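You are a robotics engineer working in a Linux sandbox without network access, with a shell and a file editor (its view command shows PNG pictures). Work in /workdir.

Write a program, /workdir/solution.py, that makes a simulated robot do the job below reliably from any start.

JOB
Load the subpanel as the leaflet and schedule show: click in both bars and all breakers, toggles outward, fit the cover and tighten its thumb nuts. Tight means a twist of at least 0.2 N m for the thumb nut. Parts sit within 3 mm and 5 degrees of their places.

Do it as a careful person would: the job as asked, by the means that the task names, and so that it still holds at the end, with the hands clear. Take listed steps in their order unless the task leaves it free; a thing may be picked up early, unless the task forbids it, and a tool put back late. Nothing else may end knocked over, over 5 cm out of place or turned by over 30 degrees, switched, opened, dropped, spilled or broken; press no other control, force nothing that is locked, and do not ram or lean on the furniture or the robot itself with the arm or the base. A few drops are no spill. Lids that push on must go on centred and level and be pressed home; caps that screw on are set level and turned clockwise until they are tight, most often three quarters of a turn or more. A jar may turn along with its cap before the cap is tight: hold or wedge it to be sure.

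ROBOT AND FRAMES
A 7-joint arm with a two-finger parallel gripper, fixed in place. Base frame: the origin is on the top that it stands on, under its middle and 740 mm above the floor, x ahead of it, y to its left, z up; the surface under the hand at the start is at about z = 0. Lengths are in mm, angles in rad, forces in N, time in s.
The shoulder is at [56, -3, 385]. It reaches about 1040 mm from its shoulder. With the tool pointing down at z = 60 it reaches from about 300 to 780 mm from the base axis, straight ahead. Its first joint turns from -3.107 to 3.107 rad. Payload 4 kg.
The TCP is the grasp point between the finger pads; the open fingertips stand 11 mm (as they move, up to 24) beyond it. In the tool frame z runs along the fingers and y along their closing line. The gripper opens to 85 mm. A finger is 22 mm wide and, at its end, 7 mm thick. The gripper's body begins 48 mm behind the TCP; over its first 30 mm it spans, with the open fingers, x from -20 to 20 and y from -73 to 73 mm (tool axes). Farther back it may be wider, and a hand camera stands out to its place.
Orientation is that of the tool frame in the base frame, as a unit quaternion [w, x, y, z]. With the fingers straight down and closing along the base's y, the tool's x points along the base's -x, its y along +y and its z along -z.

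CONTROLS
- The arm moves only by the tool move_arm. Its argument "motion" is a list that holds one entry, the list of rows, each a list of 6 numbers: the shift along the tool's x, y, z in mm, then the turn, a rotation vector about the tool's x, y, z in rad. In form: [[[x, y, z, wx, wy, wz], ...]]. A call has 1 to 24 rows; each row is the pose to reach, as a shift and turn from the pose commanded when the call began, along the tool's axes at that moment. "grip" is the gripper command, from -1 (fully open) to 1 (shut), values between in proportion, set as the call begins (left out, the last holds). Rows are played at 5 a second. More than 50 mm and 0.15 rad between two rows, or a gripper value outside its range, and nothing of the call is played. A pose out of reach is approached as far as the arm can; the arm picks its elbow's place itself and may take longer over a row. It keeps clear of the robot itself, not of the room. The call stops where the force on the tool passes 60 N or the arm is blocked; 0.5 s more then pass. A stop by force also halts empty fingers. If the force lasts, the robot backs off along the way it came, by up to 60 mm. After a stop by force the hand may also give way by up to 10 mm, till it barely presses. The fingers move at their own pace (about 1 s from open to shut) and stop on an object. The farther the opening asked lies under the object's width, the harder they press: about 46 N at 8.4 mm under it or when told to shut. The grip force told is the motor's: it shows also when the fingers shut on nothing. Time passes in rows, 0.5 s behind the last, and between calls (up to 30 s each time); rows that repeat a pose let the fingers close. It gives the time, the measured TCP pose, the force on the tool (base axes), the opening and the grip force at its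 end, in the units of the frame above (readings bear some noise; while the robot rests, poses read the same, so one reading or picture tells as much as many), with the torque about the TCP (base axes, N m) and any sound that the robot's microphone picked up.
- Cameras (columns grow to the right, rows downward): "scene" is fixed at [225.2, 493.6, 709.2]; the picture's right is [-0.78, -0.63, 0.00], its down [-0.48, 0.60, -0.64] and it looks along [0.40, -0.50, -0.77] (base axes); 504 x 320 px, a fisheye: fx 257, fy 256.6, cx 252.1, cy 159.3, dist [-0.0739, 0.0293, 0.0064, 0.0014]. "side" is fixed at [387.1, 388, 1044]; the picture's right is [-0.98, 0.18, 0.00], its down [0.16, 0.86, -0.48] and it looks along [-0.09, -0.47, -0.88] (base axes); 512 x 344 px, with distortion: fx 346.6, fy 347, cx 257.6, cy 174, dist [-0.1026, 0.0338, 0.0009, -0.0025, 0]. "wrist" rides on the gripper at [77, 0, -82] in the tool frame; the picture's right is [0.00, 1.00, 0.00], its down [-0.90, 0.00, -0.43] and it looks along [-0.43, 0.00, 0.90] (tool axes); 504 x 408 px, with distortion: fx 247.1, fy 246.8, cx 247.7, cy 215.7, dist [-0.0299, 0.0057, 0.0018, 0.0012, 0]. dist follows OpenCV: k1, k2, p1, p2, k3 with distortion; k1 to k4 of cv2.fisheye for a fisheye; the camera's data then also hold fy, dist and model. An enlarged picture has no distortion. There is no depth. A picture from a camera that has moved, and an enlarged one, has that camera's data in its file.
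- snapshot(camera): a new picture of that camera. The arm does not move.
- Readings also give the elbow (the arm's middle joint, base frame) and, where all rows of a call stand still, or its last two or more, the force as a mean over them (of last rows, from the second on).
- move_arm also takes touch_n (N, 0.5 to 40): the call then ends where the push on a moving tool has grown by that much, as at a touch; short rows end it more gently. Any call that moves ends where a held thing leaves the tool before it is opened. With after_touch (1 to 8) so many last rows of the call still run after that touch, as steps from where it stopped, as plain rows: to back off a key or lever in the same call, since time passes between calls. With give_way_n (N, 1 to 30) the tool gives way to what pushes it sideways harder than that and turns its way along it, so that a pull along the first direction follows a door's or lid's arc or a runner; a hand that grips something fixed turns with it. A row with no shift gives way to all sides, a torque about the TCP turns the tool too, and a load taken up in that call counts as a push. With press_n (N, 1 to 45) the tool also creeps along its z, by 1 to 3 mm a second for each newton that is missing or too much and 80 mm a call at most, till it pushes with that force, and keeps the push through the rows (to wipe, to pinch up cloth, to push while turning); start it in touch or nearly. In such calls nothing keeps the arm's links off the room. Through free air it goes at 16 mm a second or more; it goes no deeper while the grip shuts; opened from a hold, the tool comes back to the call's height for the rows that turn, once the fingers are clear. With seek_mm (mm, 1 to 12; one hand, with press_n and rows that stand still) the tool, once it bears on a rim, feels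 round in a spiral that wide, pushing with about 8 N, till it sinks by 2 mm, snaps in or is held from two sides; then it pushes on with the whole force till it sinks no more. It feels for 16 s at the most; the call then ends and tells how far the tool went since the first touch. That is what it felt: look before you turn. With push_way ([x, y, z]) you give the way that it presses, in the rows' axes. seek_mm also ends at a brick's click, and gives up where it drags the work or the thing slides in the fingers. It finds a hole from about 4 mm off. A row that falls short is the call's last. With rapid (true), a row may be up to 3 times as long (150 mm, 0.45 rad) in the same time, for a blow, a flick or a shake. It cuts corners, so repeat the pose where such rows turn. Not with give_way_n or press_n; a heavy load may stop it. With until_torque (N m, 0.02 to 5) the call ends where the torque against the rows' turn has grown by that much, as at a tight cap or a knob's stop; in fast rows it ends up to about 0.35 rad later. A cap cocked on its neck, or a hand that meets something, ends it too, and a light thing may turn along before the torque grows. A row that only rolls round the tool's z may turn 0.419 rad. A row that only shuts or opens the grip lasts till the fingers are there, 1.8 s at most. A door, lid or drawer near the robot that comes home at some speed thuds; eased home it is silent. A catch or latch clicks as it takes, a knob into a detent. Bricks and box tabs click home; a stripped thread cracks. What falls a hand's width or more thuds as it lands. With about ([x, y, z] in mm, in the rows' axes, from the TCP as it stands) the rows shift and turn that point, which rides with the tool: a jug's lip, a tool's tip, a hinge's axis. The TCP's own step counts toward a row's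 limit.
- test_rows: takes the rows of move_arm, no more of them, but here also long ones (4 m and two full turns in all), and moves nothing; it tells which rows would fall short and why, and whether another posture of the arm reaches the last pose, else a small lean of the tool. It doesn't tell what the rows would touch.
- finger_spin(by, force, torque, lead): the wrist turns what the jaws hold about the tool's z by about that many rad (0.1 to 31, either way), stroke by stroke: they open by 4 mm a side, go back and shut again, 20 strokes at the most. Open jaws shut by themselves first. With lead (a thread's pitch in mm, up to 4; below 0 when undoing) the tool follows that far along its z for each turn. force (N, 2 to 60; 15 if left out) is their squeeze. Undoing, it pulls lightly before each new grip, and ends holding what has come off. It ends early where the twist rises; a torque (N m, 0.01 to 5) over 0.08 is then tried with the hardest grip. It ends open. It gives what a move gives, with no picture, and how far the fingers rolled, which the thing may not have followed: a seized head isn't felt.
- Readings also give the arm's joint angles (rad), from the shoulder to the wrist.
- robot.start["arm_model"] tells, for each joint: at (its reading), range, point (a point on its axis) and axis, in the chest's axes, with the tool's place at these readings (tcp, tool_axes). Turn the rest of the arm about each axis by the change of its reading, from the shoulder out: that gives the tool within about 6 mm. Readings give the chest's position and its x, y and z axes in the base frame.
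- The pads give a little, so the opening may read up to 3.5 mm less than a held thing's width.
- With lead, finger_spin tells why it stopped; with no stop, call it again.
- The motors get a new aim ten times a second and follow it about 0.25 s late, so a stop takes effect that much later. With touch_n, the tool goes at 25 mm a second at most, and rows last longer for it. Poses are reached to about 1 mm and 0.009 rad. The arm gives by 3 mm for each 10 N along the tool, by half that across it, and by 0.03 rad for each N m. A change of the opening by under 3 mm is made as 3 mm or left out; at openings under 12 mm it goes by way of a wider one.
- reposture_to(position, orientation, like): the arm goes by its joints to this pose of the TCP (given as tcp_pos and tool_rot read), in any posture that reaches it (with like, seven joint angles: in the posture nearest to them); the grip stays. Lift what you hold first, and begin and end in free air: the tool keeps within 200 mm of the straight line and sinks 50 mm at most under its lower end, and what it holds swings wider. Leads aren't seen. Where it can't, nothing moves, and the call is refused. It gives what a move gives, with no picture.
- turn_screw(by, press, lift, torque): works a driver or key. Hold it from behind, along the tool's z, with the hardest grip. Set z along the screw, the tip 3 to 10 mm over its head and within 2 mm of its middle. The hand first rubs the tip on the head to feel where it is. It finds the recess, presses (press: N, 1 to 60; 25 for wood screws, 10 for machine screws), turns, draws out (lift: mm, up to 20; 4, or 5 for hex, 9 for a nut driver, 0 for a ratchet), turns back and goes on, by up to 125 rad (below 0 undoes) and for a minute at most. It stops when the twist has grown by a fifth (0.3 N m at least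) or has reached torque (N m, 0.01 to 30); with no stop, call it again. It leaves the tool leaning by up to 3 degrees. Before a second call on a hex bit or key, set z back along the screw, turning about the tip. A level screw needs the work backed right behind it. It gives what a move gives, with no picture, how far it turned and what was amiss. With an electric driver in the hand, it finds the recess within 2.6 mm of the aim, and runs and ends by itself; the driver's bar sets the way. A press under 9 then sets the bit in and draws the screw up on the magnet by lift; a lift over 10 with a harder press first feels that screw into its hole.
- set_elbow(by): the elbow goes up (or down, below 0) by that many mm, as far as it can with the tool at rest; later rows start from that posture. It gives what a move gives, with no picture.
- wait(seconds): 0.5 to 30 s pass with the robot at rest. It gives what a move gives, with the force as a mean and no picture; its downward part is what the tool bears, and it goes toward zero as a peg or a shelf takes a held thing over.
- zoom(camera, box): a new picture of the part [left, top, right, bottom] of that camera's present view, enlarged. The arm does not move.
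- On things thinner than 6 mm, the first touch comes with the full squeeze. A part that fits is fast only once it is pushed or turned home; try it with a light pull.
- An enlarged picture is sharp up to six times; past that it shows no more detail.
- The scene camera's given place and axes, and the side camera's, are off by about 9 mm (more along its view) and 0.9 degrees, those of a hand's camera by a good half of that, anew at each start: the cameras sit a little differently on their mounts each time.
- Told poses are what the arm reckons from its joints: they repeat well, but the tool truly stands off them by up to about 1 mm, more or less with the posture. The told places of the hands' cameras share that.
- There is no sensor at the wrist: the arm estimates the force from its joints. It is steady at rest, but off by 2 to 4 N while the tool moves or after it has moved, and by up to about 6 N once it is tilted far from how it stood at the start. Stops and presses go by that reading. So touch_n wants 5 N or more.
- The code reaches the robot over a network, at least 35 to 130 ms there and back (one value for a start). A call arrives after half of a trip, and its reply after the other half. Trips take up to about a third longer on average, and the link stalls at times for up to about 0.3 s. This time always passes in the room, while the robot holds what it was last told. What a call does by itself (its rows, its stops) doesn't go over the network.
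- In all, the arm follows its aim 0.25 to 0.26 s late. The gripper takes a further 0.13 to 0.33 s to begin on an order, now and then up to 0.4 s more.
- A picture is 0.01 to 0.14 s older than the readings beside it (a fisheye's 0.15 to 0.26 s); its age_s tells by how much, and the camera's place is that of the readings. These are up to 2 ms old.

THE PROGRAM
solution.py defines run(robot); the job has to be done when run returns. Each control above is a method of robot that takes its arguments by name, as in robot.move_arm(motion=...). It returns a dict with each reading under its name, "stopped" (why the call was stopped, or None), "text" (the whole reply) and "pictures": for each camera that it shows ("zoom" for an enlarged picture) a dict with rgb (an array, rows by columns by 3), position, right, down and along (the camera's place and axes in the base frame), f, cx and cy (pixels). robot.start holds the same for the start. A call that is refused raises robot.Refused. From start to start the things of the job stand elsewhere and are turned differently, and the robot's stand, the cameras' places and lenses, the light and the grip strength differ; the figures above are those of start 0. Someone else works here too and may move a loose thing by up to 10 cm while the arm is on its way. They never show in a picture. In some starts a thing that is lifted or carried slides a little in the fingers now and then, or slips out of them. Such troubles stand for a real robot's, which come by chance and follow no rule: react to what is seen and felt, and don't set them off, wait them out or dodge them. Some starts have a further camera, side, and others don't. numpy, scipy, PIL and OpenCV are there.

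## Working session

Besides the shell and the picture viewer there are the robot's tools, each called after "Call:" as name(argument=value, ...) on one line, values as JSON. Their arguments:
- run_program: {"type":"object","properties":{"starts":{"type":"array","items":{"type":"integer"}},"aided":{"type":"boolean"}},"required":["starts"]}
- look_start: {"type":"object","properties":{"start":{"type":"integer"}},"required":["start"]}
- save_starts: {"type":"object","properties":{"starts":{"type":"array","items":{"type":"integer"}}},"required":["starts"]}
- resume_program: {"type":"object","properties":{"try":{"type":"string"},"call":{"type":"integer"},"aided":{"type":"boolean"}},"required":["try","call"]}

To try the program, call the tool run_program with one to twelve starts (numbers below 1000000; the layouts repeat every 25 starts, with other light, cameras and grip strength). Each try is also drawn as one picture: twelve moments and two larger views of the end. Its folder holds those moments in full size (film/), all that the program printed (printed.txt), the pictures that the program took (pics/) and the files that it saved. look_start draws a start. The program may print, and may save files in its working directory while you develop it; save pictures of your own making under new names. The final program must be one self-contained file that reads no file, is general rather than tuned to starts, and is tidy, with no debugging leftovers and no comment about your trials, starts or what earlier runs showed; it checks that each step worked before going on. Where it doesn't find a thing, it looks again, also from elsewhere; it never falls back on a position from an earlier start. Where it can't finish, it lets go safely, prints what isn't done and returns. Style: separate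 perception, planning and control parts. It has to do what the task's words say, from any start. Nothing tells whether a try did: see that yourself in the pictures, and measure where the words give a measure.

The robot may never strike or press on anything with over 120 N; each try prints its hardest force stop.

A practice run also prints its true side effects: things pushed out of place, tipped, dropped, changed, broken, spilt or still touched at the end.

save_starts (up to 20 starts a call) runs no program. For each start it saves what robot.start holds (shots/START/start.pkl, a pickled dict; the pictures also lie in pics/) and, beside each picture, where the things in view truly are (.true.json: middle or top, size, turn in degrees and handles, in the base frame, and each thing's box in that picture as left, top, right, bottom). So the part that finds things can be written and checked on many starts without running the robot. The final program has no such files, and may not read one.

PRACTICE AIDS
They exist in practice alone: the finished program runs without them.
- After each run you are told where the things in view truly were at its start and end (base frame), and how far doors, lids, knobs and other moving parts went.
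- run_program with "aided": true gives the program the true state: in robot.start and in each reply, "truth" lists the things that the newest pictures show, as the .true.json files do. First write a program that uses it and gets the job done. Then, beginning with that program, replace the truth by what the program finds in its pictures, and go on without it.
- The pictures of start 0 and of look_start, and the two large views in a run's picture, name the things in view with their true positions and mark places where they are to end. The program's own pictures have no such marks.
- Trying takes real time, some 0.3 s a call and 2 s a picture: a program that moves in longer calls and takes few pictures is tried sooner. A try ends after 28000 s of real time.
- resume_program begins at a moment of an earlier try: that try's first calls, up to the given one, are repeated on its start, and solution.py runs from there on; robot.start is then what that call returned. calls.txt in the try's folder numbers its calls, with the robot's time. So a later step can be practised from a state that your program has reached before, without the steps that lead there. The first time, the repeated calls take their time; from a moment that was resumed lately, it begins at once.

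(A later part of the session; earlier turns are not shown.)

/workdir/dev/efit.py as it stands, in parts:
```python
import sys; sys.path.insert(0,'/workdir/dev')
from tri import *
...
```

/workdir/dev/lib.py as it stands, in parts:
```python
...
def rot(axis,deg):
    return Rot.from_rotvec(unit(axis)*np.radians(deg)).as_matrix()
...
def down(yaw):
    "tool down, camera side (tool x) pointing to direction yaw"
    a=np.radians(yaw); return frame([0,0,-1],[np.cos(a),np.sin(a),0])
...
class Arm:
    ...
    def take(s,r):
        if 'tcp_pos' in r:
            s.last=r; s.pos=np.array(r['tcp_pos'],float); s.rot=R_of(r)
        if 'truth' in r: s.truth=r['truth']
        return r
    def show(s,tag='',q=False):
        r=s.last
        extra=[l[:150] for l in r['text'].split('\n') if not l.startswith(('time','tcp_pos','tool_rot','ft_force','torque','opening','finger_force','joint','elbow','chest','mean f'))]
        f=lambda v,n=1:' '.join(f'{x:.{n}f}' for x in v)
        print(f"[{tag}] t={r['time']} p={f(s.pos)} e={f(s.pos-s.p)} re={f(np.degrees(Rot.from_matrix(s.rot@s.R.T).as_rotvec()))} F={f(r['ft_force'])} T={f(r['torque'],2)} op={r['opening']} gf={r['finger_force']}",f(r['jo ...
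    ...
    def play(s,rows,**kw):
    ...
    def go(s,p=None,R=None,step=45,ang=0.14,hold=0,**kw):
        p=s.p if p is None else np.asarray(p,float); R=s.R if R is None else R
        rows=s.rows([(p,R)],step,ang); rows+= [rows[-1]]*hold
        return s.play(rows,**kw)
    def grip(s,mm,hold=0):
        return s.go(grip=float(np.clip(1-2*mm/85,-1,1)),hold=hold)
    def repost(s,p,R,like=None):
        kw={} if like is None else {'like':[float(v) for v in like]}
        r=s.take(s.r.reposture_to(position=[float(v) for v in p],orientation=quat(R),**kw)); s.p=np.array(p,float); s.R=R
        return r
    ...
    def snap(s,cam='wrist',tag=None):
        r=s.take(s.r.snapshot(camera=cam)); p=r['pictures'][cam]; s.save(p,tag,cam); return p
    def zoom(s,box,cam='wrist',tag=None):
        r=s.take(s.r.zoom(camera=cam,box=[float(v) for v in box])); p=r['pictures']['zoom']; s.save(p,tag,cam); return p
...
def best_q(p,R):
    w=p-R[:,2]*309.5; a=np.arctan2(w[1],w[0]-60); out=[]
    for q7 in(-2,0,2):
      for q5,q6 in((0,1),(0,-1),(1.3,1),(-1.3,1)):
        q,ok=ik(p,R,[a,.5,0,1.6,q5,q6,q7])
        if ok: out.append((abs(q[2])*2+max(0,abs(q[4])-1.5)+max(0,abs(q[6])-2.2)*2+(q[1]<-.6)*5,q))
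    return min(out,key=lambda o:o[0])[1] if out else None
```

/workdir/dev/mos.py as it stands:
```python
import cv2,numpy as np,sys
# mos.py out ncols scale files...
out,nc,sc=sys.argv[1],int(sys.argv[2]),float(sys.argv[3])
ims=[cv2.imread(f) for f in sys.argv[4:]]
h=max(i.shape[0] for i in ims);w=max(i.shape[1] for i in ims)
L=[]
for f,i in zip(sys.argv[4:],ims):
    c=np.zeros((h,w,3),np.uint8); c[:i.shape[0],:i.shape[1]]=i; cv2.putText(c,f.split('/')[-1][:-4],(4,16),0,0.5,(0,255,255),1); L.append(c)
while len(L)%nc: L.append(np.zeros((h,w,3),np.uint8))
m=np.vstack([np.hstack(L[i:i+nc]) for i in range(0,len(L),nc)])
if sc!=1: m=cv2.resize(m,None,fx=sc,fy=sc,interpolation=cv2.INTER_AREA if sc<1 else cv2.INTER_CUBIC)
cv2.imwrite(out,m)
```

```bash
cd /workdir; cat $(ls -d runs/* | tail -1)/printed.txt | sed 's/the force on the tool changed.*//' | head -30
```

```text
[] t=3.3 p=429.8 -119.8 150.0 e=-0.2 0.2 0.0 re=-0.0 0.0 0.0 F=2.1 0.0 -0.9 T=0.09 0.28 -0.16 op=85.2 gf=0.1 
[[0.3, 0, 0]] t=4.8 p=429.9 -119.9 150.0 e=-0.4 0.1 0.0 re=-0.0 0.0 0.0 F=0.8 -1.2 -1.1 T=0.21 0.00 -0.03 op=85.2 gf=0.1 
[[0.3, 0, 0]] t=5.6 p=429.9 -119.9 150.1 e=-0.7 0.1 0.1 re=-0.0 0.0 0.0 F=0.7 -1.2 -1.0 T=0.22 0.00 -0.04 op=85.2 gf=0.0 
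[[0.3, 0, 0]] t=6.4 p=431.0 -119.6 150.0 e=0.1 0.4 0.0 re=-0.0 -0.1 0.0 F=2.0 0.5 -0.9 T=-0.07 0.18 -0.05 op=85.2 gf=0.1 
[[-0.3, 0, 0]] t=7.2 p=430.9 -119.6 149.9 e=0.3 0.4 -0.1 re=-0.0 0.0 0.0 F=1.9 0.6 -0.8 T=-0.08 0.17 -0.05 op=85.2 gf=0.1 
[[-0.3, 0, 0]] t=7.9 p=429.9 -119.8 150.0 e=-0.4 0.2 0.0 re=-0.0 0.0 0.0 F=2.5 -0.8 -1.6 T=0.06 0.26 -0.03 op=85.2 gf=0.0 
[[0, 0.5, 0]] t=8.7 p=430.0 -119.8 150.0 e=-0.3 -0.3 0.0 re=-0.0 0.0 0.0 F=2.4 -0.6 -1.5 T=0.03 0.26 -0.04 op=85.2 gf=0.1 
[[0, 0.5, 0]] t=9.5 p=429.6 -118.9 149.8 e=-0.7 0.1 -0.2 re=-0.0 0.0 0.0 F=1.6 -0.6 -1.3 T=0.03 0.16 -0.03 op=85.2 gf=0.1 
[[0, -0.5, 0]] t=10.2 p=429.6 -119.0 149.9 e=-0.7 0.5 -0.1 re=-0.0 -0.1 0.0 F=1.4 -0.6 -1.1 T=0.05 0.14 -0.03 op=85.2 gf=0.2 
[[0, 0, -0.5]] t=11.0 p=429.6 -119.0 149.9 e=-0.7 0.5 0.4 re=-0.0 0.0 0.0 F=1.5 -0.7 -1.4 T=0.03 0.16 -0.03 op=85.2 gf=0.0 
[[0, 0, -0.5]] t=11.8 p=429.6 -118.8 148.9 e=-0.7 0.7 -0.1 re=-0.0 0.0 0.0 F=0.7 -0.9 -1.6 T=0.10 0.09 -0.08 op=85.2 gf=0.1 
[[0, 0, 0]] t=12.5 p=429.6 -118.9 148.9 e=-0.7 0.6 -0.1 re=-0.0 0.0 0.0 F=0.7 -0.8 -1.7 T=0.10 0.10 -0.07 op=85.2 gf=0.0 
[('floor', 361, 140)] t=32.7 p=361.9 139.9 37.9 e=0.0 0.0 0.0 re=0.0 0.0 0.0 F=0.8 0.8 1.1 T=-0.18 0.07 0.13 op=0.0 gf=38.2  stopped in row 20: 
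[('floor', 373.7, 140)] t=39.0 p=373.8 140.1 42.9 e=0.0 0.0 0.0 re=0.0 0.0 0.0 F=0.9 -0.9 0.5 T=-0.04 0.15 -0.02 op=0.0 gf=38.4  stopped in row 19: 
[('floor', 361, 100)] t=45.4 p=360.9 100.1 50.0 e=0.0 0.0 0.0 re=0.0 0.0 0.0 F=-0.1 -1.3 -0.5 T=0.12 0.03 -0.07 op=0.0 gf=37.7  stopped in row 17: 
[('floor', 361, 213)] t=51.4 p=360.7 212.9 66.1 e=0.0 0.0 0.0 re=0.0 0.0 0.0 F=1.2 -0.5 -0.4 T=-0.03 0.33 -0.04 op=0.0 gf=38.3  stopped in row 13: 
[('floor', 361, 244)] t=55.3 p=361.0 244.2 89.9 e=0.0 0.0 0.0 re=0.0 0.0 0.0 F=1.1 0.1 -0.5 T=-0.09 0.38 -0.11 op=0.0 gf=38.2  stopped in row 7: 
[at] t=71.3 p=284.4 457.0 66.6 e=0.1 0.0 -0.4 re=-0.0 0.1 0.0 F=1.5 -0.4 -0.3 T=0.02 0.31 0.06 op=62.8 gf=0.0 
[grasp] t=73.3 p=284.1 456.9 67.1 e=-0.2 -0.1 0.1 re=-0.0 0.1 0.0 F=0.8 -2.4 -0.1 T=0.32 0.33 0.05 op=42.0 gf=45.9 
[(3, 0)] t=79.5 p=338.2 141.8 85.4 e=0.0 0.0 0.0 re=0.0 0.0 0.0 F=-0.5 -1.2 0.0 T=0.15 0.20 -0.07 op=42.0 gf=46.8  stopped in row 9: 
[   +4] t=80.7 p=338.4 141.9 85.3 e=0.2 0.1 3.9 re=-0.0 -0.2 0.0 F=0.2 0.5 5.3 T=-0.15 0.20 -0.03 op=42.0 gf=46.7 
[(1.5, 0)] t=84.9 p=336.0 141.6 81.9 e=0.0 0.0 0.0 re=0.0 0.0 0.0 F=1.7 0.3 0.0 T=0.07 0.49 -0.03 op=42.0 gf=46.4  stopped in row 10: 
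[   +4] t=86.1 p=336.3 141.8 81.7 e=0.3 0.2 3.8 re=-0.1 0.2 0.2 F=-1.6 -0.5 10.4 T=0.10 0.36 0.05 op=42.0 gf=46.5 
[(-1.5, 0)] t=90.1 p=334.9 141.4 83.6 e=0.0 0.0 0.0 re=0.0 0.0 0.0 F=2.9 0.1 -1.6 T=-0.12 0.22 0.01 op=42.0 gf=46.1  stopped in row 9: 
[   +4] t=91.3 p=334.9 141.5 81.8 e=0.0 0.1 2.2 re=0.1 -0.0 0.1 F=4.3 0.4 2.9 T=-0.15 0.37 0.10 op=42.0 gf=45.9 
[(0, -2)] t=94.8 p=335.7 139.9 91.4 e=0.0 0.0 0.0 re=0.0 0.0 0.0 F=1.3 0.1 -1.7 T=-0.03 0.36 -0.12 op=42.0 gf=46.6  stopped in row 7: 
[   +4] t=96.0 p=335.6 140.6 87.5 e=-0.1 0.7 0.1 re=0.5 -0.1 0.1 F=1.2 0.9 -1.3 T=0.33 0.13 -0.05 op=42.0 gf=46.0 
[(0, 0)] t=100.2 p=335.3 141.1 81.8 e=0.0 0.0 0.0 re=0.0 0.0 0.0 F=1.5 -1.5 -0.4 T=0.23 0.43 0.06 op=42.0 gf=46.6  stopped in row 10: 
[   +4] t=101.4 p=335.4 141.3 81.6 e=0.1 0.2 3.8 re=0.0 0.0 0.0 F=1.0 -1.8 10.8 T=0.16 0.52 0.06 op=42.0 gf=45.9 
[press] t=103.0 p=335.8 141.5 80.7 e=0.0 0.0 0.0 re=0.0 0.0 0.0 F=-2.5 -3.6 35.5 T=0.14 0.49 0.00 op=42.0 gf=46.2  heard: snap
```

```bash
cd /workdir; sed -i 's/extra=\[l\[:150\] for l/extra=[l.replace("the force on the tool changed by as much as was asked; the commanded pose now lies on the row'"'"'s line, as far along as the tool got","touch")[:250] for l/' dev/lib.py; cat > solution.py <<'EOF'
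import sys; sys.path.insert(0,'/workdir/dev')
from lib import *
def run(robot):
    a=Arm(robot); t0=time.time()
    R=down(-2.2); p=np.array([254.3,-234.2,150])
    a.repost(p,R,best_q(p,R)); a.grip(40); a.go([254.3,-234.2,60]); a.go([254.3,-234.2,28.5]); a.show('at',1)
    a.go(grip=1,hold=3); a.show('grasp'); a.go([254.3,-234.2,160],step=20); a.show('lift'); a.snap(tag='cov')
    R=down(0); a.go([380,-80,160],step=30);a.go([310,100,160],R,step=30); a.show('over',1); a.go([310,100,120],R); a.snap(tag='cov2')
    a.go([310,100,80],R,step=3,touch_n=8); a.show('down'); a.go(hold=3,press_n=20); a.show('press')
    a.grip(40,hold=1); a.go([310,100,160]); a.snap(tag='cov3')
    p=np.array([436.2,-187.5,160]); a.go([400,-80,160]); a.repost(p,R); a.grip(45); a.go([436.2,-187.5,60]); a.go([436.2,-187.5,26]); a.go(grip=1,hold=3); a.show('nut'); 
    a.go(p); a.zoom([170,190,330,320],tag='nut'); a.go([417,100,160]); a.go([417,100,120]); a.zoom([170,190,330,320],tag='nut2')
    a.go([417,100,80],R,step=2,touch_n=5); a.show('down',1); a.zoom([170,190,330,320],tag='nut3')
    for i in range(4):
        r=a.take(robot.finger_spin(by=6.3,force=20,torque=0.3,lead=1.0)); a.show('spin',1)
        a.zoom([170,190,330,320],tag=f'spin{i}')
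    print(time.time()-t0)
EOF
```

```text
(no output)
```

Call:
run_program(starts=[8])

```text
start 8: the program ran to its end; ended at 253 s after 37 calls; force stops 0; side effects: none; picture: runs/010_start8/film.png
truly, at the start (base frame, mm): subpanel middle [310.0, 100.0, 42.0], turned -90.0 degrees; panel cover middle [254.0, -234.0, 9.0], turned -92.0 degrees; neutral bar middle [469.0, -1.0, 7.0], turned 7.0 degrees; ground bar middle [503.0, -310.0, 7.0], turned -79.0 degrees; dryer breaker middle [370.0, 407.0, 25.0], turned -4.0 degrees; fifteen amp breaker middle [284.0, 457.0, 34.0], turned -88.0 degrees; ground fault breaker middle [96.0, 306.0, 12.0], turned -78.0 degrees; fifteen amp breaker middle [240.0, 633.0, 12.0], turned -148.0 degrees; fifteen amp breaker middle [200.0, 503.0, 12.0], turned -44.0 degrees; ground fault breaker middle [462.0, 301.0, 12.0], turned 42.0 degrees; twenty amp breaker middle [486.0, 587.0, 12.0], turned -151.0 degrees; arc fault breaker middle [88.0, 418.0, 12.0], turned -173.0 degrees; twenty amp breaker middle [350.0, 561.0, 12.0], turned -99.0 degrees; range breaker middle [491.0, 477.0, 25.0], turned 100.0 degrees; arc fault breaker middle [212.0, 317.0, 12.0], turned 119.0 degrees; twenty amp breaker middle [360.0, 286.0, 12.0], turned 33.0 degrees
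truly, at the end (base frame, mm): subpanel middle [310.0, 100.0, 42.0], turned -90.0 degrees; panel cover middle [309.0, 100.0, 75.0], turned -90.0 degrees; neutral bar middle [469.0, -1.0, 7.0], turned 7.0 degrees; ground bar middle [503.0, -310.0, 7.0], turned -79.0 degrees; dryer breaker middle [370.0, 407.0, 25.0], turned -4.0 degrees; fifteen amp breaker middle [284.0, 457.0, 34.0], turned -88.0 degrees; ground fault breaker middle [96.0, 306.0, 12.0], turned -78.0 degrees; fifteen amp breaker middle [240.0, 633.0, 12.0], turned -148.0 degrees; fifteen amp breaker middle [200.0, 503.0, 12.0], turned -44.0 degrees; ground fault breaker middle [462.0, 301.0, 12.0], turned 42.0 degrees; twenty amp breaker middle [486.0, 587.0, 12.0], turned -151.0 degrees; arc fault breaker middle [88.0, 418.0, 12.0], turned -173.0 degrees; twenty amp breaker middle [350.0, 561.0, 12.0], turned -99.0 degrees; range breaker middle [491.0, 477.0, 25.0], turned 100.0 degrees; arc fault breaker middle [212.0, 317.0, 12.0], turned 119.0 degrees; twenty amp breaker middle [360.0, 286.0, 12.0], turned 33.0 degrees
[at] t=8.9 p=254.6 -234.1 28.1 e=0.3 0.1 -0.4 re=-0.1 -0.1 0.1 F=0.6 -0.6 0.3 T=0.08 0.21 0.03 op=40.8 gf=0.1 -0.87 0.89 0.01 2.33 0.15 -0.07 0.69
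[grasp] t=11.1 p=254.4 -233.8 28.1 e=0.1 0.4 -0.4 re=-0.1 -0.1 0.1 F=2.3 -1.2 0.4 T=0.16 0.80 -0.01 op=16.0 gf=47.8 
[lift] t=13.1 p=253.9 -234.7 160.0 e=-0.4 -0.5 0.0 re=-0.0 -0.1 0.0 F=1.6 0.1 -6.3 T=0.10 0.43 0.08 op=16.0 gf=47.5 
[over] t=17.1 p=309.7 99.9 159.8 e=-0.3 -0.1 -0.2 re=-0.1 -0.2 -0.1 F=2.4 -1.0 -4.8 T=0.22 0.41 -0.19 op=16.0 gf=47.6 0.39 0.42 0.02 2.41 -0.02 0.31 -0.36
[down] t=20.9 p=309.8 100.3 94.3 e=0.0 0.0 0.0 re=0.0 0.0 0.0 F=0.8 -0.6 -2.5 T=0.41 0.31 -0.05 op=16.0 gf=47.9  stopped in row 11: touch
[press] t=22.4 p=309.7 100.3 94.2 e=0.0 0.0 0.0 re=0.0 0.0 0.0 F=-0.9 -1.2 16.0 T=-0.13 0.59 -0.03 op=16.0 gf=47.6 
[nut] t=33.6 p=436.0 -187.1 25.5 e=-0.2 0.4 -0.5 re=0.0 -0.1 -0.1 F=1.3 -0.7 0.5 T=-0.01 0.40 0.05 op=26.4 gf=47.8 
[down] t=40.4 p=417.1 99.8 107.8 e=0.0 0.0 0.0 re=0.0 0.0 0.0 F=0.9 0.0 -0.6 T=-0.05 0.16 0.03 op=0.0 gf=38.0 0.26 0.68 -0.01 2.12 0.02 0.35 -0.29 stopped in row 8: touch
[spin] t=93.1 p=418.1 100.0 105.1 e=1.0 0.2 -2.7 re=0.6 0.3 -147.6 F=-0.7 -0.3 1.2 T=-0.02 -0.03 0.00 op=12.8 gf=0.0 0.70 0.76 0.62 2.14 -0.92 0.53 -1.96 fingers rolled: 6.301 strokes: 6
[spin] t=158.4 p=417.2 100.2 104.5 e=0.1 0.4 -3.3 re=-0.5 -0.3 79.9 F=0.8 -0.7 -0.7 T=0.07 0.21 0.05 op=12.8 gf=0.0 0.07 0.71 -0.27 2.12 0.52 0.37 0.62 fingers rolled: 6.301 strokes: 6
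[spin] t=219.1 p=417.3 100.1 103.7 e=0.2 0.3 -4.1 re=0.7 -0.3 -93.2 F=0.1 -0.3 -0.3 T=0.06 0.08 0.07 op=12.8 gf=0.0 0.56 0.71 0.40 2.14 -0.70 0.41 -1.22 fingers rolled: 6.004 strokes: 8
[spin] t=252.8 p=417.0 99.4 104.2 e=-0.1 -0.4 -3.6 re=1.4 -0.0 -94.2 F=1.1 0.2 0.5 T=-0.06 0.32 0.09 op=12.8 gf=0.0 0.55 0.70 0.40 2.15 -0.72 0.40 -1.21 fingers rolled: 6.301 strokes: 4
242.23207235336304
```

```bash
cd /workdir; cd $(ls -d runs/* | tail -1); cat printed.txt | head -8; python3 /workdir/dev/mos.py /workdir/tmp/a.png 3 1 cov2.png cov3.png nut2.png nut3.png spin0.png spin3.png
```

```text
[at] t=8.9 p=254.6 -234.1 28.1 e=0.3 0.1 -0.4 re=-0.1 -0.1 0.1 F=0.6 -0.6 0.3 T=0.08 0.21 0.03 op=40.8 gf=0.1 -0.87 0.89 0.01 2.33 0.15 -0.07 0.69
[grasp] t=11.1 p=254.4 -233.8 28.1 e=0.1 0.4 -0.4 re=-0.1 -0.1 0.1 F=2.3 -1.2 0.4 T=0.16 0.80 -0.01 op=16.0 gf=47.8 
[lift] t=13.1 p=253.9 -234.7 160.0 e=-0.4 -0.5 0.0 re=-0.0 -0.1 0.0 F=1.6 0.1 -6.3 T=0.10 0.43 0.08 op=16.0 gf=47.5 
[over] t=17.1 p=309.7 99.9 159.8 e=-0.3 -0.1 -0.2 re=-0.1 -0.2 -0.1 F=2.4 -1.0 -4.8 T=0.22 0.41 -0.19 op=16.0 gf=47.6 0.39 0.42 0.02 2.41 -0.02 0.31 -0.36
[down] t=20.9 p=309.8 100.3 94.3 e=0.0 0.0 0.0 re=0.0 0.0 0.0 F=0.8 -0.6 -2.5 T=0.41 0.31 -0.05 op=16.0 gf=47.9  stopped in row 11: touch
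[press] t=22.4 p=309.7 100.3 94.2 e=0.0 0.0 0.0 re=0.0 0.0 0.0 F=-0.9 -1.2 16.0 T=-0.13 0.59 -0.03 op=16.0 gf=47.6 
[nut] t=33.6 p=436.0 -187.1 25.5 e=-0.2 0.4 -0.5 re=0.0 -0.1 -0.1 F=1.3 -0.7 0.5 T=-0.01 0.40 0.05 op=26.4 gf=47.8 
[down] t=40.4 p=417.1 99.8 107.8 e=0.0 0.0 0.0 re=0.0 0.0 0.0 F=0.9 0.0 -0.6 T=-0.05 0.16 0.03 op=0.0 gf=38.0 0.26 0.68 -0.01 2.12 0.02 0.35 -0.29 stopped in row 8: touch
```

View /workdir/tmp/a.png

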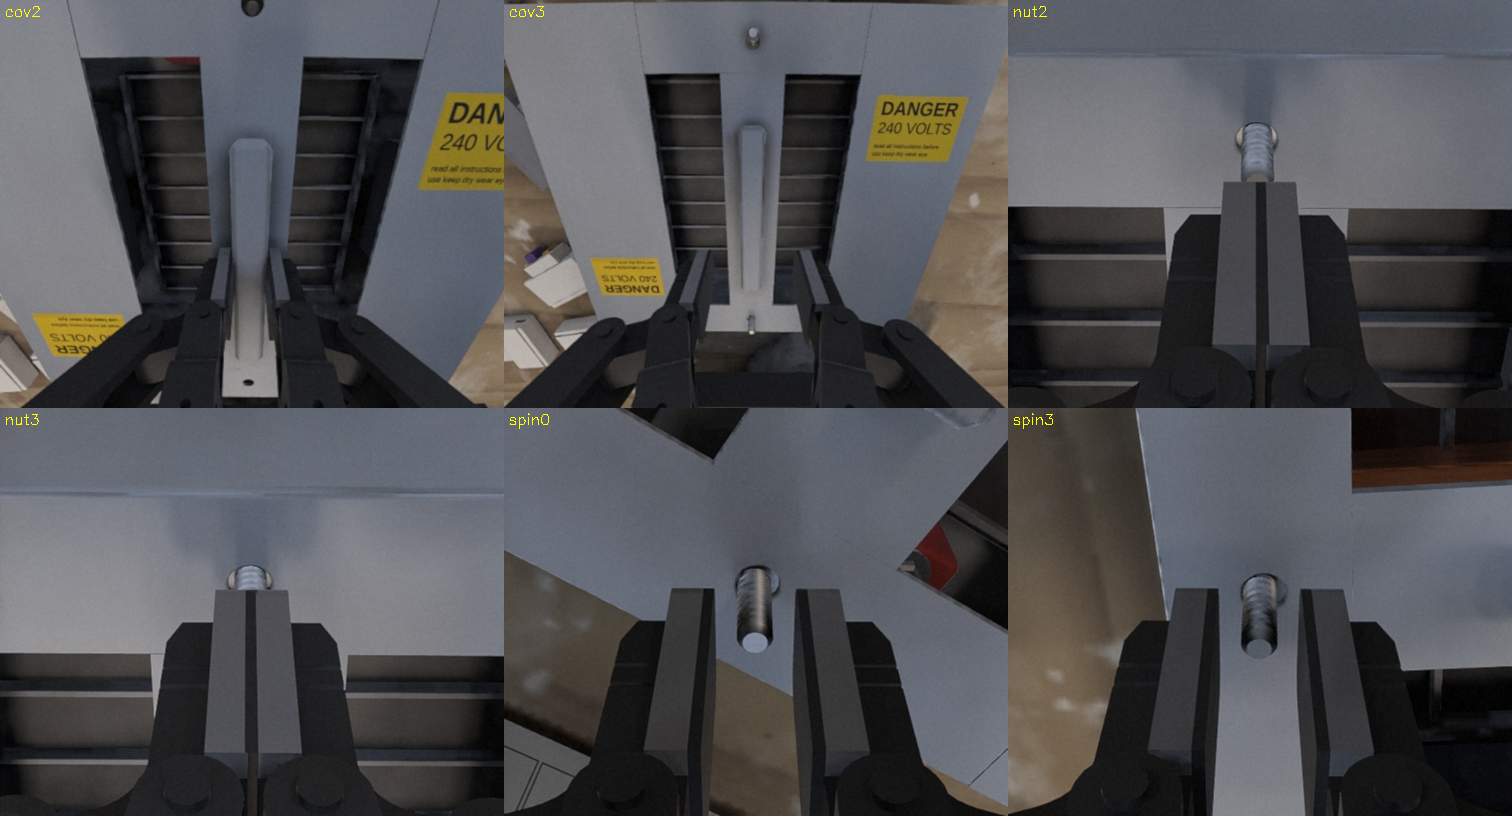

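```bash
cd /workdir/runs/010_start8; cat calls.txt | sed -n 20,32p | tr '\n' ';'; ls film;  python3 /workdir/dev/mos.py /workdir/tmp/a.png 3 1 nut.png film/01* film/11*
```

```text
20 30.8 s move_arm;21 31.6 s move_arm;22 33.6 s move_arm;23 35.1 s move_arm;24 35.1 s zoom;25 37.3 s move_arm;26 38.0 s move_arm;27 38.1 s zoom;28 40.4 s move_arm;29 40.5 s zoom;30 93.1 s finger_spin;31 93.2 s zoom;32 158.4 s finger_spin;00_0s.png
01_6s.png
02_11s.png
03_17s.png
04_22s.png
05_29s.png
06_40s.png
07_93s.png
08_158s.png
09_219s.png
10_253s.png
11_253s.png
```

View /workdir/tmp/a.png

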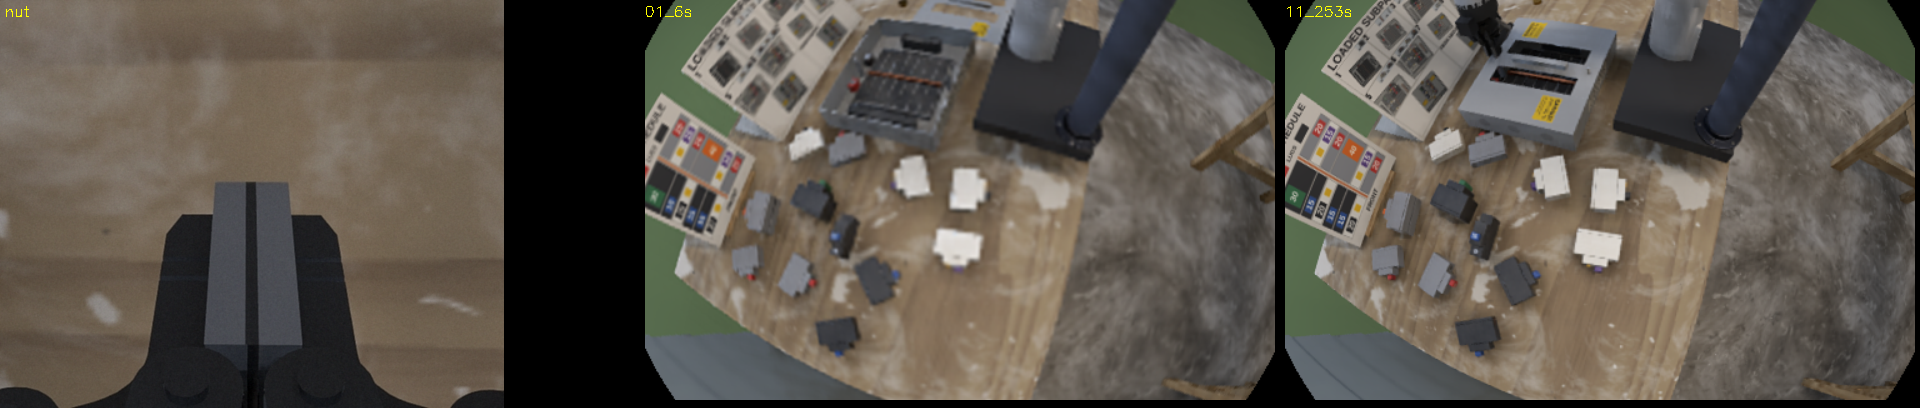

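```bash
cd /workdir; cat > solution.py <<'EOF'
import sys; sys.path.insert(0,'/workdir/dev')
from lib import *
def run(robot):
    a=Arm(robot); t0=time.time(); R=down(0)
    p=np.array([436.2,-187.5,160])
    a.show('start'); a.zoom([150,170,350,330],tag='n0')
    a.go(grip=1,hold=3); a.show('nut');  a.zoom([150,170,350,330],tag='n1')
    a.go(p); a.show('lift'); a.zoom([150,170,350,330],tag='n2')
EOF
```

```text
(no output)
```

Call:
resume_program(try="010_start8", call=21)

```text
start 8: the program ran to its end; ended at 35 s after 5 calls; force stops 0; side effects: sub nut0 is still touched; picture: runs/011_start8/film.png
truly, at the start (base frame, mm): subpanel middle [310.0, 100.0, 42.0], turned -90.0 degrees; panel cover middle [254.0, -234.0, 9.0], turned -92.0 degrees; neutral bar middle [469.0, -1.0, 7.0], turned 7.0 degrees; ground bar middle [503.0, -310.0, 7.0], turned -79.0 degrees; dryer breaker middle [370.0, 407.0, 25.0], turned -4.0 degrees; fifteen amp breaker middle [284.0, 457.0, 34.0], turned -88.0 degrees; ground fault breaker middle [96.0, 306.0, 12.0], turned -78.0 degrees; fifteen amp breaker middle [240.0, 633.0, 12.0], turned -148.0 degrees; fifteen amp breaker middle [200.0, 503.0, 12.0], turned -44.0 degrees; ground fault breaker middle [462.0, 301.0, 12.0], turned 42.0 degrees; twenty amp breaker middle [486.0, 587.0, 12.0], turned -151.0 degrees; arc fault breaker middle [88.0, 418.0, 12.0], turned -173.0 degrees; twenty amp breaker middle [350.0, 561.0, 12.0], turned -99.0 degrees; range breaker middle [491.0, 477.0, 25.0], turned 100.0 degrees; arc fault breaker middle [212.0, 317.0, 12.0], turned 119.0 degrees; twenty amp breaker middle [360.0, 286.0, 12.0], turned 33.0 degrees
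truly, at the end (base frame, mm): subpanel middle [310.0, 100.0, 42.0], turned -90.0 degrees; panel cover middle [309.0, 100.0, 75.0], turned -90.0 degrees; neutral bar middle [469.0, -1.0, 7.0], turned 7.0 degrees; ground bar middle [503.0, -310.0, 7.0], turned -79.0 degrees; dryer breaker middle [370.0, 407.0, 25.0], turned -4.0 degrees; fifteen amp breaker middle [284.0, 457.0, 34.0], turned -88.0 degrees; ground fault breaker middle [96.0, 306.0, 12.0], turned -78.0 degrees; fifteen amp breaker middle [240.0, 633.0, 12.0], turned -148.0 degrees; fifteen amp breaker middle [200.0, 503.0, 12.0], turned -44.0 degrees; ground fault breaker middle [462.0, 301.0, 12.0], turned 42.0 degrees; twenty amp breaker middle [486.0, 587.0, 12.0], turned -151.0 degrees; arc fault breaker middle [88.0, 418.0, 12.0], turned -173.0 degrees; twenty amp breaker middle [350.0, 561.0, 12.0], turned -99.0 degrees; range breaker middle [491.0, 477.0, 25.0], turned 100.0 degrees; arc fault breaker middle [212.0, 317.0, 12.0], turned 119.0 degrees; twenty amp breaker middle [360.0, 286.0, 12.0], turned 33.0 degrees
[start] t=31.6 p=436.5 -187.9 25.4 e=0.0 0.0 0.0 re=0.0 0.0 0.0 F=0.6 0.6 -0.1 T=-0.15 0.29 0.04 op=45.6 gf=0.1 
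[nut] t=33.7 p=436.4 -187.9 25.8 e=-0.1 0.0 0.4 re=-0.1 0.0 -0.0 F=1.2 0.7 0.5 T=-0.17 0.37 0.04 op=26.4 gf=47.8 
[lift] t=35.0 p=435.8 -186.8 160.4 e=-0.4 0.7 0.4 re=-0.0 -0.0 0.1 F=1.3 1.0 -3.0 T=-0.11 0.24 -0.04 op=26.4 gf=9.7
```

```bash
cd /workdir; cd $(ls -d runs/* | tail -1);  python3 /workdir/dev/mos.py /workdir/tmp/a.png 3 0.8 n0.png n1.png n2.png
```

```text
(no output)
```

View /workdir/tmp/a.png

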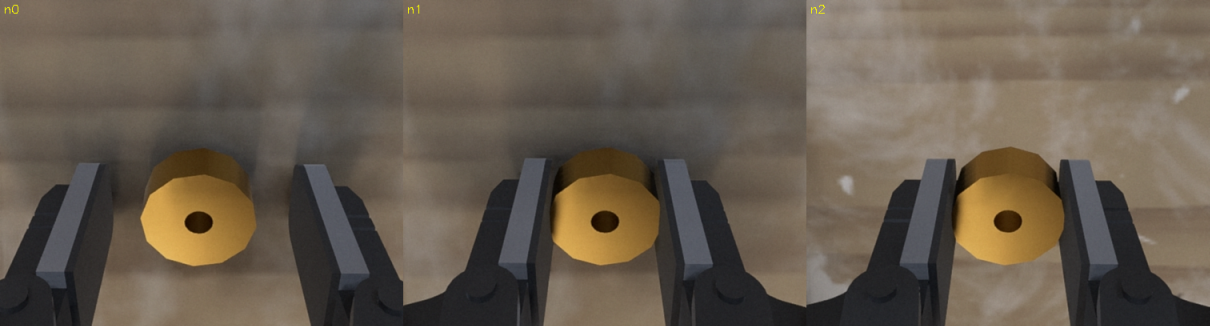

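```bash
cd /workdir; cat > solution.py <<'EOF'
import sys; sys.path.insert(0,'/workdir/dev')
from lib import *
def run(robot):
    a=Arm(robot); t0=time.time(); R=down(0)
    p=np.array([436.2,-187.5,130])
    a.go(grip=1,hold=3); a.show('nut')
    a.go(p,step=25); a.show('lift'); a.go([417,100,130]); a.show('moved'); a.go([417,100,118]); a.zoom([170,190,330,320],tag='nut2')
    a.go([417,100,80],R,step=2,touch_n=5); a.show('down',1); a.zoom([170,190,330,320],tag='nut3')
    a.go(hold=3,press_n=6); a.show('press')
    a.go(R=down(100),grip=-.0) if 0 else None
    for i in range(7):
        r=a.go(R=rot([0,0,1],-20)@a.R,press_n=6,hold=0); a.show('turn')
    a.zoom([170,190,330,320],tag='nut4')
    for i in range(2):
        r=a.take(robot.finger_spin(by=6.3,force=20,torque=0.3,lead=1.5)); a.show('spin',1)
        a.zoom([170,190,330,320],tag=f'spin{i}')
    print(time.time()-t0)
EOF
```

```text
(no output)
```

Call:
resume_program(try="010_start8", call=21)

```text
start 8: the program ran to its end; ended at 116 s after 20 calls; force stops 0; side effects: none; picture: runs/012_start8/film.png
truly, at the start (base frame, mm): subpanel middle [310.0, 100.0, 42.0], turned -90.0 degrees; panel cover middle [254.0, -234.0, 9.0], turned -92.0 degrees; neutral bar middle [469.0, -1.0, 7.0], turned 7.0 degrees; ground bar middle [503.0, -310.0, 7.0], turned -79.0 degrees; dryer breaker middle [370.0, 407.0, 25.0], turned -4.0 degrees; fifteen amp breaker middle [284.0, 457.0, 34.0], turned -88.0 degrees; ground fault breaker middle [96.0, 306.0, 12.0], turned -78.0 degrees; fifteen amp breaker middle [240.0, 633.0, 12.0], turned -148.0 degrees; fifteen amp breaker middle [200.0, 503.0, 12.0], turned -44.0 degrees; ground fault breaker middle [462.0, 301.0, 12.0], turned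 42.0 degrees; twenty amp breaker middle [486.0, 587.0, 12.0], turned -151.0 degrees; arc fault breaker middle [88.0, 418.0, 12.0], turned -173.0 degrees; twenty amp breaker middle [350.0, 561.0, 12.0], turned -99.0 degrees; range breaker middle [491.0, 477.0, 25.0], turned 100.0 degrees; arc fault breaker middle [212.0, 317.0, 12.0], turned 119.0 degrees; twenty amp breaker middle [360.0, 286.0, 12.0], turned 33.0 degrees
truly, at the end (base frame, mm): subpanel middle [310.0, 100.0, 42.0], turned -90.0 degrees; panel cover middle [309.0, 100.0, 75.0], turned -90.0 degrees; neutral bar middle [469.0, -1.0, 7.0], turned 7.0 degrees; ground bar middle [503.0, -310.0, 7.0], turned -79.0 degrees; dryer breaker middle [370.0, 407.0, 25.0], turned -4.0 degrees; fifteen amp breaker middle [284.0, 457.0, 34.0], turned -88.0 degrees; ground fault breaker middle [96.0, 306.0, 12.0], turned -78.0 degrees; fifteen amp breaker middle [240.0, 633.0, 12.0], turned -148.0 degrees; fifteen amp breaker middle [200.0, 503.0, 12.0], turned -44.0 degrees; ground fault breaker middle [462.0, 301.0, 12.0], turned 42.0 degrees; twenty amp breaker middle [486.0, 587.0, 12.0], turned -151.0 degrees; arc fault breaker middle [88.0, 418.0, 12.0], turned -173.0 degrees; twenty amp breaker middle [350.0, 561.0, 12.0], turned -99.0 degrees; range breaker middle [491.0, 477.0, 25.0], turned 100.0 degrees; arc fault breaker middle [212.0, 317.0, 12.0], turned 119.0 degrees; twenty amp breaker middle [360.0, 286.0, 12.0], turned 33.0 degrees
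[nut] t=33.6 p=436.0 -186.9 25.7 e=-0.5 1.0 0.3 re=0.0 0.0 0.0 F=1.3 -0.7 0.5 T=-0.01 0.40 0.05 op=26.4 gf=47.9 
[lift] t=35.2 p=435.5 -187.2 131.3 e=-0.7 0.3 1.3 re=0.0 0.0 0.0 F=0.6 -1.3 -1.9 T=0.18 0.16 -0.05 op=26.4 gf=47.7 
[moved] t=37.1 p=416.1 100.9 130.2 e=-0.9 0.9 0.2 re=-0.1 -0.1 -0.0 F=1.5 -1.7 -0.6 T=0.24 0.34 0.04 op=26.4 gf=47.4 
[down] t=40.8 p=416.3 99.8 99.9 e=0.0 0.0 0.0 re=0.0 0.0 0.0 F=1.5 1.6 -0.3 T=-0.38 0.19 0.04 op=26.0 gf=47.2 0.28 0.70 0.02 2.12 -0.03 0.32 -0.24 stopped in row 11: touch
[press] t=42.2 p=416.3 99.8 99.9 e=0.0 0.0 0.0 re=0.0 0.0 0.0 F=1.0 -0.5 4.6 T=-0.39 0.20 0.01 op=26.0 gf=47.5 
[turn] t=43.4 p=416.8 100.0 99.6 e=0.0 0.0 0.0 re=0.0 0.0 0.0 F=3.1 -2.0 3.7 T=0.04 0.41 -0.01 op=25.2 gf=47.7 
[turn] t=44.6 p=417.0 100.2 99.3 e=0.0 0.0 0.0 re=0.0 0.0 0.0 F=1.2 -0.2 6.6 T=-0.11 0.45 0.09 op=25.2 gf=48.1 
[turn] t=45.8 p=417.2 100.2 99.3 e=0.0 0.0 0.0 re=0.0 0.0 0.0 F=1.2 -0.9 5.8 T=0.17 0.35 -0.12 op=25.2 gf=47.9 
[turn] t=47.0 p=417.3 100.3 99.2 e=0.0 0.0 0.0 re=0.0 0.0 0.0 F=1.5 -0.9 4.4 T=0.00 0.19 0.03 op=25.2 gf=47.6 
[turn] t=48.1 p=417.5 100.2 99.1 e=0.0 0.0 0.0 re=0.0 0.0 0.0 F=1.7 0.1 6.7 T=0.06 0.39 0.14 op=25.2 gf=48.2 
[turn] t=49.5 p=417.6 100.3 99.1 e=0.0 0.0 0.0 re=0.0 0.0 0.0 F=3.4 -0.7 4.8 T=0.01 0.62 -0.01 op=25.2 gf=48.0 
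[turn] t=50.7 p=417.8 100.2 99.0 e=0.0 0.0 0.0 re=0.0 0.0 0.0 F=2.0 -2.7 4.1 T=0.12 0.20 -0.01 op=24.8 gf=48.0 
[spin] t=83.1 p=417.5 99.7 98.4 e=-0.3 -0.5 -0.6 re=0.4 0.2 -1.3 F=0.8 -0.9 0.2 T=0.21 0.33 -0.10 op=38.0 gf=0.2 0.68 0.77 0.60 2.13 -0.93 0.52 -1.83 fingers rolled: 6.301 strokes: 3
[spin] t=115.9 p=417.4 99.6 97.7 e=-0.4 -0.6 -1.3 re=0.5 -0.2 -2.2 F=0.4 0.5 -1.5 T=0.09 0.16 -0.18 op=38.0 gf=0.1 0.68 0.77 0.60 2.14 -0.95 0.52 -1.83 fingers rolled: 6.301 strokes: 3
109.31062412261963
```

```bash
cd /workdir; cd $(ls -d runs/* | tail -1); head -5 printed.txt; python3 /workdir/dev/mos.py /workdir/tmp/a.png 4 0.8 nut2.png nut3.png nut4.png spin1.png
```

```text
[nut] t=33.6 p=436.0 -186.9 25.7 e=-0.5 1.0 0.3 re=0.0 0.0 0.0 F=1.3 -0.7 0.5 T=-0.01 0.40 0.05 op=26.4 gf=47.9 
[lift] t=35.2 p=435.5 -187.2 131.3 e=-0.7 0.3 1.3 re=0.0 0.0 0.0 F=0.6 -1.3 -1.9 T=0.18 0.16 -0.05 op=26.4 gf=47.7 
[moved] t=37.1 p=416.1 100.9 130.2 e=-0.9 0.9 0.2 re=-0.1 -0.1 -0.0 F=1.5 -1.7 -0.6 T=0.24 0.34 0.04 op=26.4 gf=47.4 
[down] t=40.8 p=416.3 99.8 99.9 e=0.0 0.0 0.0 re=0.0 0.0 0.0 F=1.5 1.6 -0.3 T=-0.38 0.19 0.04 op=26.0 gf=47.2 0.28 0.70 0.02 2.12 -0.03 0.32 -0.24 stopped in row 11: touch
[press] t=42.2 p=416.3 99.8 99.9 e=0.0 0.0 0.0 re=0.0 0.0 0.0 F=1.0 -0.5 4.6 T=-0.39 0.20 0.01 op=26.0 gf=47.5 
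```

View /workdir/tmp/a.png

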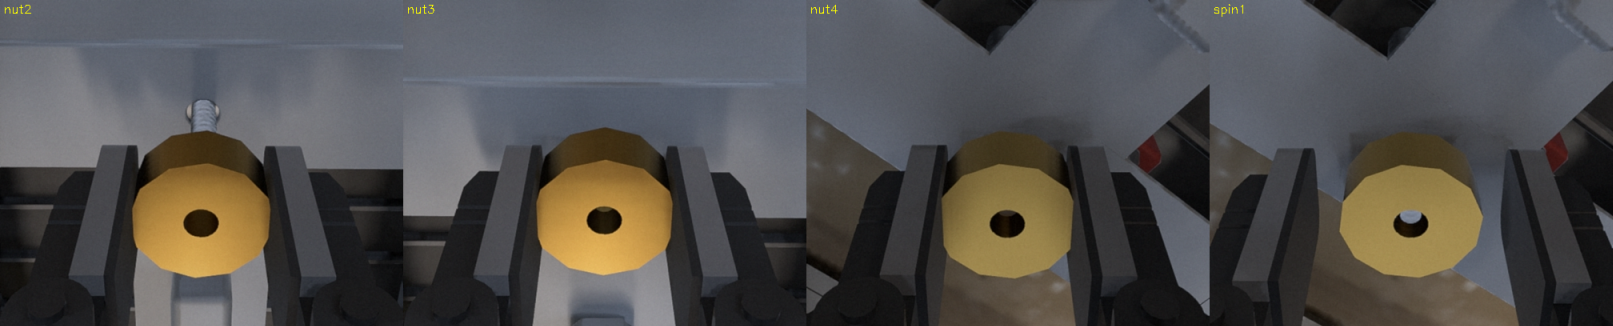

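```bash
cd /workdir; tail -2 runs/012_start8/calls.txt; cat > solution.py <<'EOF'
import sys; sys.path.insert(0,'/workdir/dev')
from lib import *
def run(robot):
    a=Arm(robot); t0=time.time()
    p=np.array([417.2,99.9,96.5])
    for i in range(14):
        rows=a.rows([(p,down(0)),(p,down(90))],ang=.41); a.play(rows); 
        a.go(grip=1); a.show('grip')
        rows=a.rows([(p,down(0)),(p-[0,0,.5],down(-90))],ang=.3); r=a.play(rows,until_torque=.3); a.show('turn')
        if r['stopped']: break
        a.grip(36)
        p[2]=max(p[2]-.5,93.5)
        if i%2: a.zoom([170,190,330,320],tag=f'spin{i}')
    a.take(robot.wait(seconds=1)); a.show('w')
    for i in range(8):
        r=a.go(R=rot([0,0,1],-2)@a.R,hold=1); a.show('turn')
    a.grip(36); a.show('open'); a.zoom([170,190,330,320],tag=f'end')
    print(time.time()-t0)
EOF
```

```text
40 115.9 s finger_spin
41 116.0 s zoom
```

Call:
resume_program(try="012_start8", call=41)

```text
start 8: the program ran to its end; ended at 194 s after 45 calls; force stops 0; side effects: none; picture: runs/013_start8/film.png
truly, at the start (base frame, mm): subpanel middle [310.0, 100.0, 42.0], turned -90.0 degrees; panel cover middle [254.0, -234.0, 9.0], turned -92.0 degrees; neutral bar middle [469.0, -1.0, 7.0], turned 7.0 degrees; ground bar middle [503.0, -310.0, 7.0], turned -79.0 degrees; dryer breaker middle [370.0, 407.0, 25.0], turned -4.0 degrees; fifteen amp breaker middle [284.0, 457.0, 34.0], turned -88.0 degrees; ground fault breaker middle [96.0, 306.0, 12.0], turned -78.0 degrees; fifteen amp breaker middle [240.0, 633.0, 12.0], turned -148.0 degrees; fifteen amp breaker middle [200.0, 503.0, 12.0], turned -44.0 degrees; ground fault breaker middle [462.0, 301.0, 12.0], turned 42.0 degrees; twenty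 amp breaker middle [486.0, 587.0, 12.0], turned -151.0 degrees; arc fault breaker middle [88.0, 418.0, 12.0], turned -173.0 degrees; twenty amp breaker middle [350.0, 561.0, 12.0], turned -99.0 degrees; range breaker middle [491.0, 477.0, 25.0], turned 100.0 degrees; arc fault breaker middle [212.0, 317.0, 12.0], turned 119.0 degrees; twenty amp breaker middle [360.0, 286.0, 12.0], turned 33.0 degrees
truly, at the end (base frame, mm): subpanel middle [310.0, 100.0, 42.0], turned -90.0 degrees; panel cover middle [309.0, 100.0, 75.0], turned -90.0 degrees; neutral bar middle [469.0, -1.0, 7.0], turned 7.0 degrees; ground bar middle [503.0, -310.0, 7.0], turned -79.0 degrees; dryer breaker middle [370.0, 407.0, 25.0], turned -4.0 degrees; fifteen amp breaker middle [284.0, 457.0, 34.0], turned -88.0 degrees; ground fault breaker middle [96.0, 306.0, 12.0], turned -78.0 degrees; fifteen amp breaker middle [240.0, 633.0, 12.0], turned -148.0 degrees; fifteen amp breaker middle [200.0, 503.0, 12.0], turned -44.0 degrees; ground fault breaker middle [462.0, 301.0, 12.0], turned 42.0 degrees; twenty amp breaker middle [486.0, 587.0, 12.0], turned -151.0 degrees; arc fault breaker middle [88.0, 418.0, 12.0], turned -173.0 degrees; twenty amp breaker middle [350.0, 561.0, 12.0], turned -99.0 degrees; range breaker middle [491.0, 477.0, 25.0], turned 100.0 degrees; arc fault breaker middle [212.0, 317.0, 12.0], turned 119.0 degrees; twenty amp breaker middle [360.0, 286.0, 12.0], turned 33.0 degrees
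 re=0.2 -0.1 -0.4 F=-0.4 0.0 -1.0 T=0.04 -0.14 0.09 op=24.8 gf=47.7 
[grip] t=146.7 p=417.4 99.9 94.3 e=0.2 0.0 -0.7 re=-0.1 0.2 -0.2 F=-0.2 0.6 -0.5 T=0.11 0.08 0.00 op=24.8 gf=47.8 
[turn] t=149.7 p=417.4 100.1 93.9 e=0.2 0.2 -0.6 re=0.3 -0.2 -0.3 F=-0.4 1.3 -0.6 T=-0.15 -0.01 -0.08 op=24.8 gf=48.3 
[grip] t=154.9 p=417.3 100.3 94.4 e=0.1 0.4 -0.1 re=0.2 -0.0 0.1 F=0.9 -0.4 -1.2 T=0.09 0.24 0.06 op=24.8 gf=47.6 
[turn] t=157.8 p=417.4 99.5 93.8 e=0.2 -0.4 -0.2 re=0.3 -0.2 -0.5 F=-0.3 -3.9 -0.6 T=0.24 0.02 0.08 op=24.8 gf=47.5 
[grip] t=163.0 p=417.4 99.9 93.3 e=0.2 0.0 -0.7 re=0.2 0.2 0.0 F=0.6 -1.7 0.6 T=0.26 0.01 0.04 op=24.8 gf=48.2 
[turn] t=166.0 p=417.4 99.6 93.2 e=0.2 -0.3 -0.3 re=0.3 0.0 -0.2 F=1.6 -0.1 -0.8 T=-0.11 0.26 0.05 op=24.8 gf=48.0 
[grip] t=171.0 p=417.3 100.2 93.0 e=0.1 0.3 -0.5 re=0.0 0.2 0.0 F=2.4 -0.8 -1.1 T=-0.03 0.46 -0.03 op=24.8 gf=47.4 
[turn] t=174.4 p=417.6 99.5 92.6 e=0.4 -0.4 -0.4 re=0.2 -0.1 -0.2 F=0.3 -1.3 0.6 T=0.25 0.04 0.11 op=24.8 gf=47.6 
[grip] t=179.9 p=417.4 100.4 93.5 e=0.2 0.5 0.0 re=-0.1 0.4 0.0 F=1.8 0.4 -0.3 T=-0.07 0.28 0.01 op=24.8 gf=47.1 
[turn] t=181.7 p=417.6 100.1 93.2 e=0.0 0.0 0.0 re=0.0 0.0 0.0 F=0.6 -0.6 -0.7 T=-0.23 0.06 -0.34 op=24.8 gf=48.6  stopped in row 6: the torque grew by the amount asked; the commanded pose is now the measured one
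[w] t=183.2 p=417.6 100.1 93.1 e=0.0 0.0 -0.1 re=0.0 -0.0 0.7 F=0.0 -0.5 -0.6 T=-0.37 0.04 -0.12 op=24.8 gf=48.5 
[turn] t=184.2 p=417.7 100.1 92.8 e=0.1 0.0 -0.4 re=-0.1 -0.0 1.3 F=-0.2 -0.5 0.9 T=0.10 0.12 0.34 op=24.8 gf=47.9 
[turn] t=185.2 p=417.7 100.1 92.8 e=0.1 0.0 -0.4 re=-0.1 0.1 1.2 F=0.6 -0.8 -0.3 T=0.21 0.10 0.49 op=24.8 gf=47.7 
[turn] t=186.2 p=417.7 100.1 92.7 e=0.1 0.0 -0.5 re=-0.1 0.1 1.2 F=0.0 -0.3 0.0 T=0.29 0.08 0.48 op=24.8 gf=47.2 
[turn] t=187.9 p=417.7 100.1 92.5 e=0.1 0.0 -0.7 re=-0.3 0.1 1.1 F=0.1 -1.1 -5.7 T=-0.15 -0.28 -0.08 op=25.2 gf=47.5 
[turn] t=188.8 p=417.6 100.1 92.5 e=0.0 0.0 -0.7 re=-0.2 -0.0 1.3 F=0.5 -2.2 -4.9 T=0.31 -0.16 0.02 op=25.2 gf=47.8 
[turn] t=189.8 p=417.6 100.0 92.4 e=0.0 -0.1 -0.8 re=-0.2 -0.0 1.6 F=0.1 -1.5 -4.2 T=0.47 -0.04 0.17 op=25.2 gf=47.8 
[turn] t=190.8 p=417.6 100.0 92.4 e=0.0 -0.1 -0.8 re=-0.1 0.0 1.6 F=1.4 -0.3 -4.8 T=0.48 0.27 0.50 op=25.2 gf=47.6 
[turn] t=191.8 p=417.6 100.0 92.4 e=0.0 -0.1 -0.8 re=-0.1 0.0 1.5 F=1.8 -0.1 -6.3 T=-0.13 0.30 0.52 op=25.2 gf=48.4 
[open] t=194.1 p=417.5 99.9 91.6 e=-0.1 -0.2 -1.6 re=-0.2 0.0 0.6 F=1.3 -0.9 -0.5 T=0.12 0.32 -0.08 op=36.0 gf=0.0 
139.5888316631317
```

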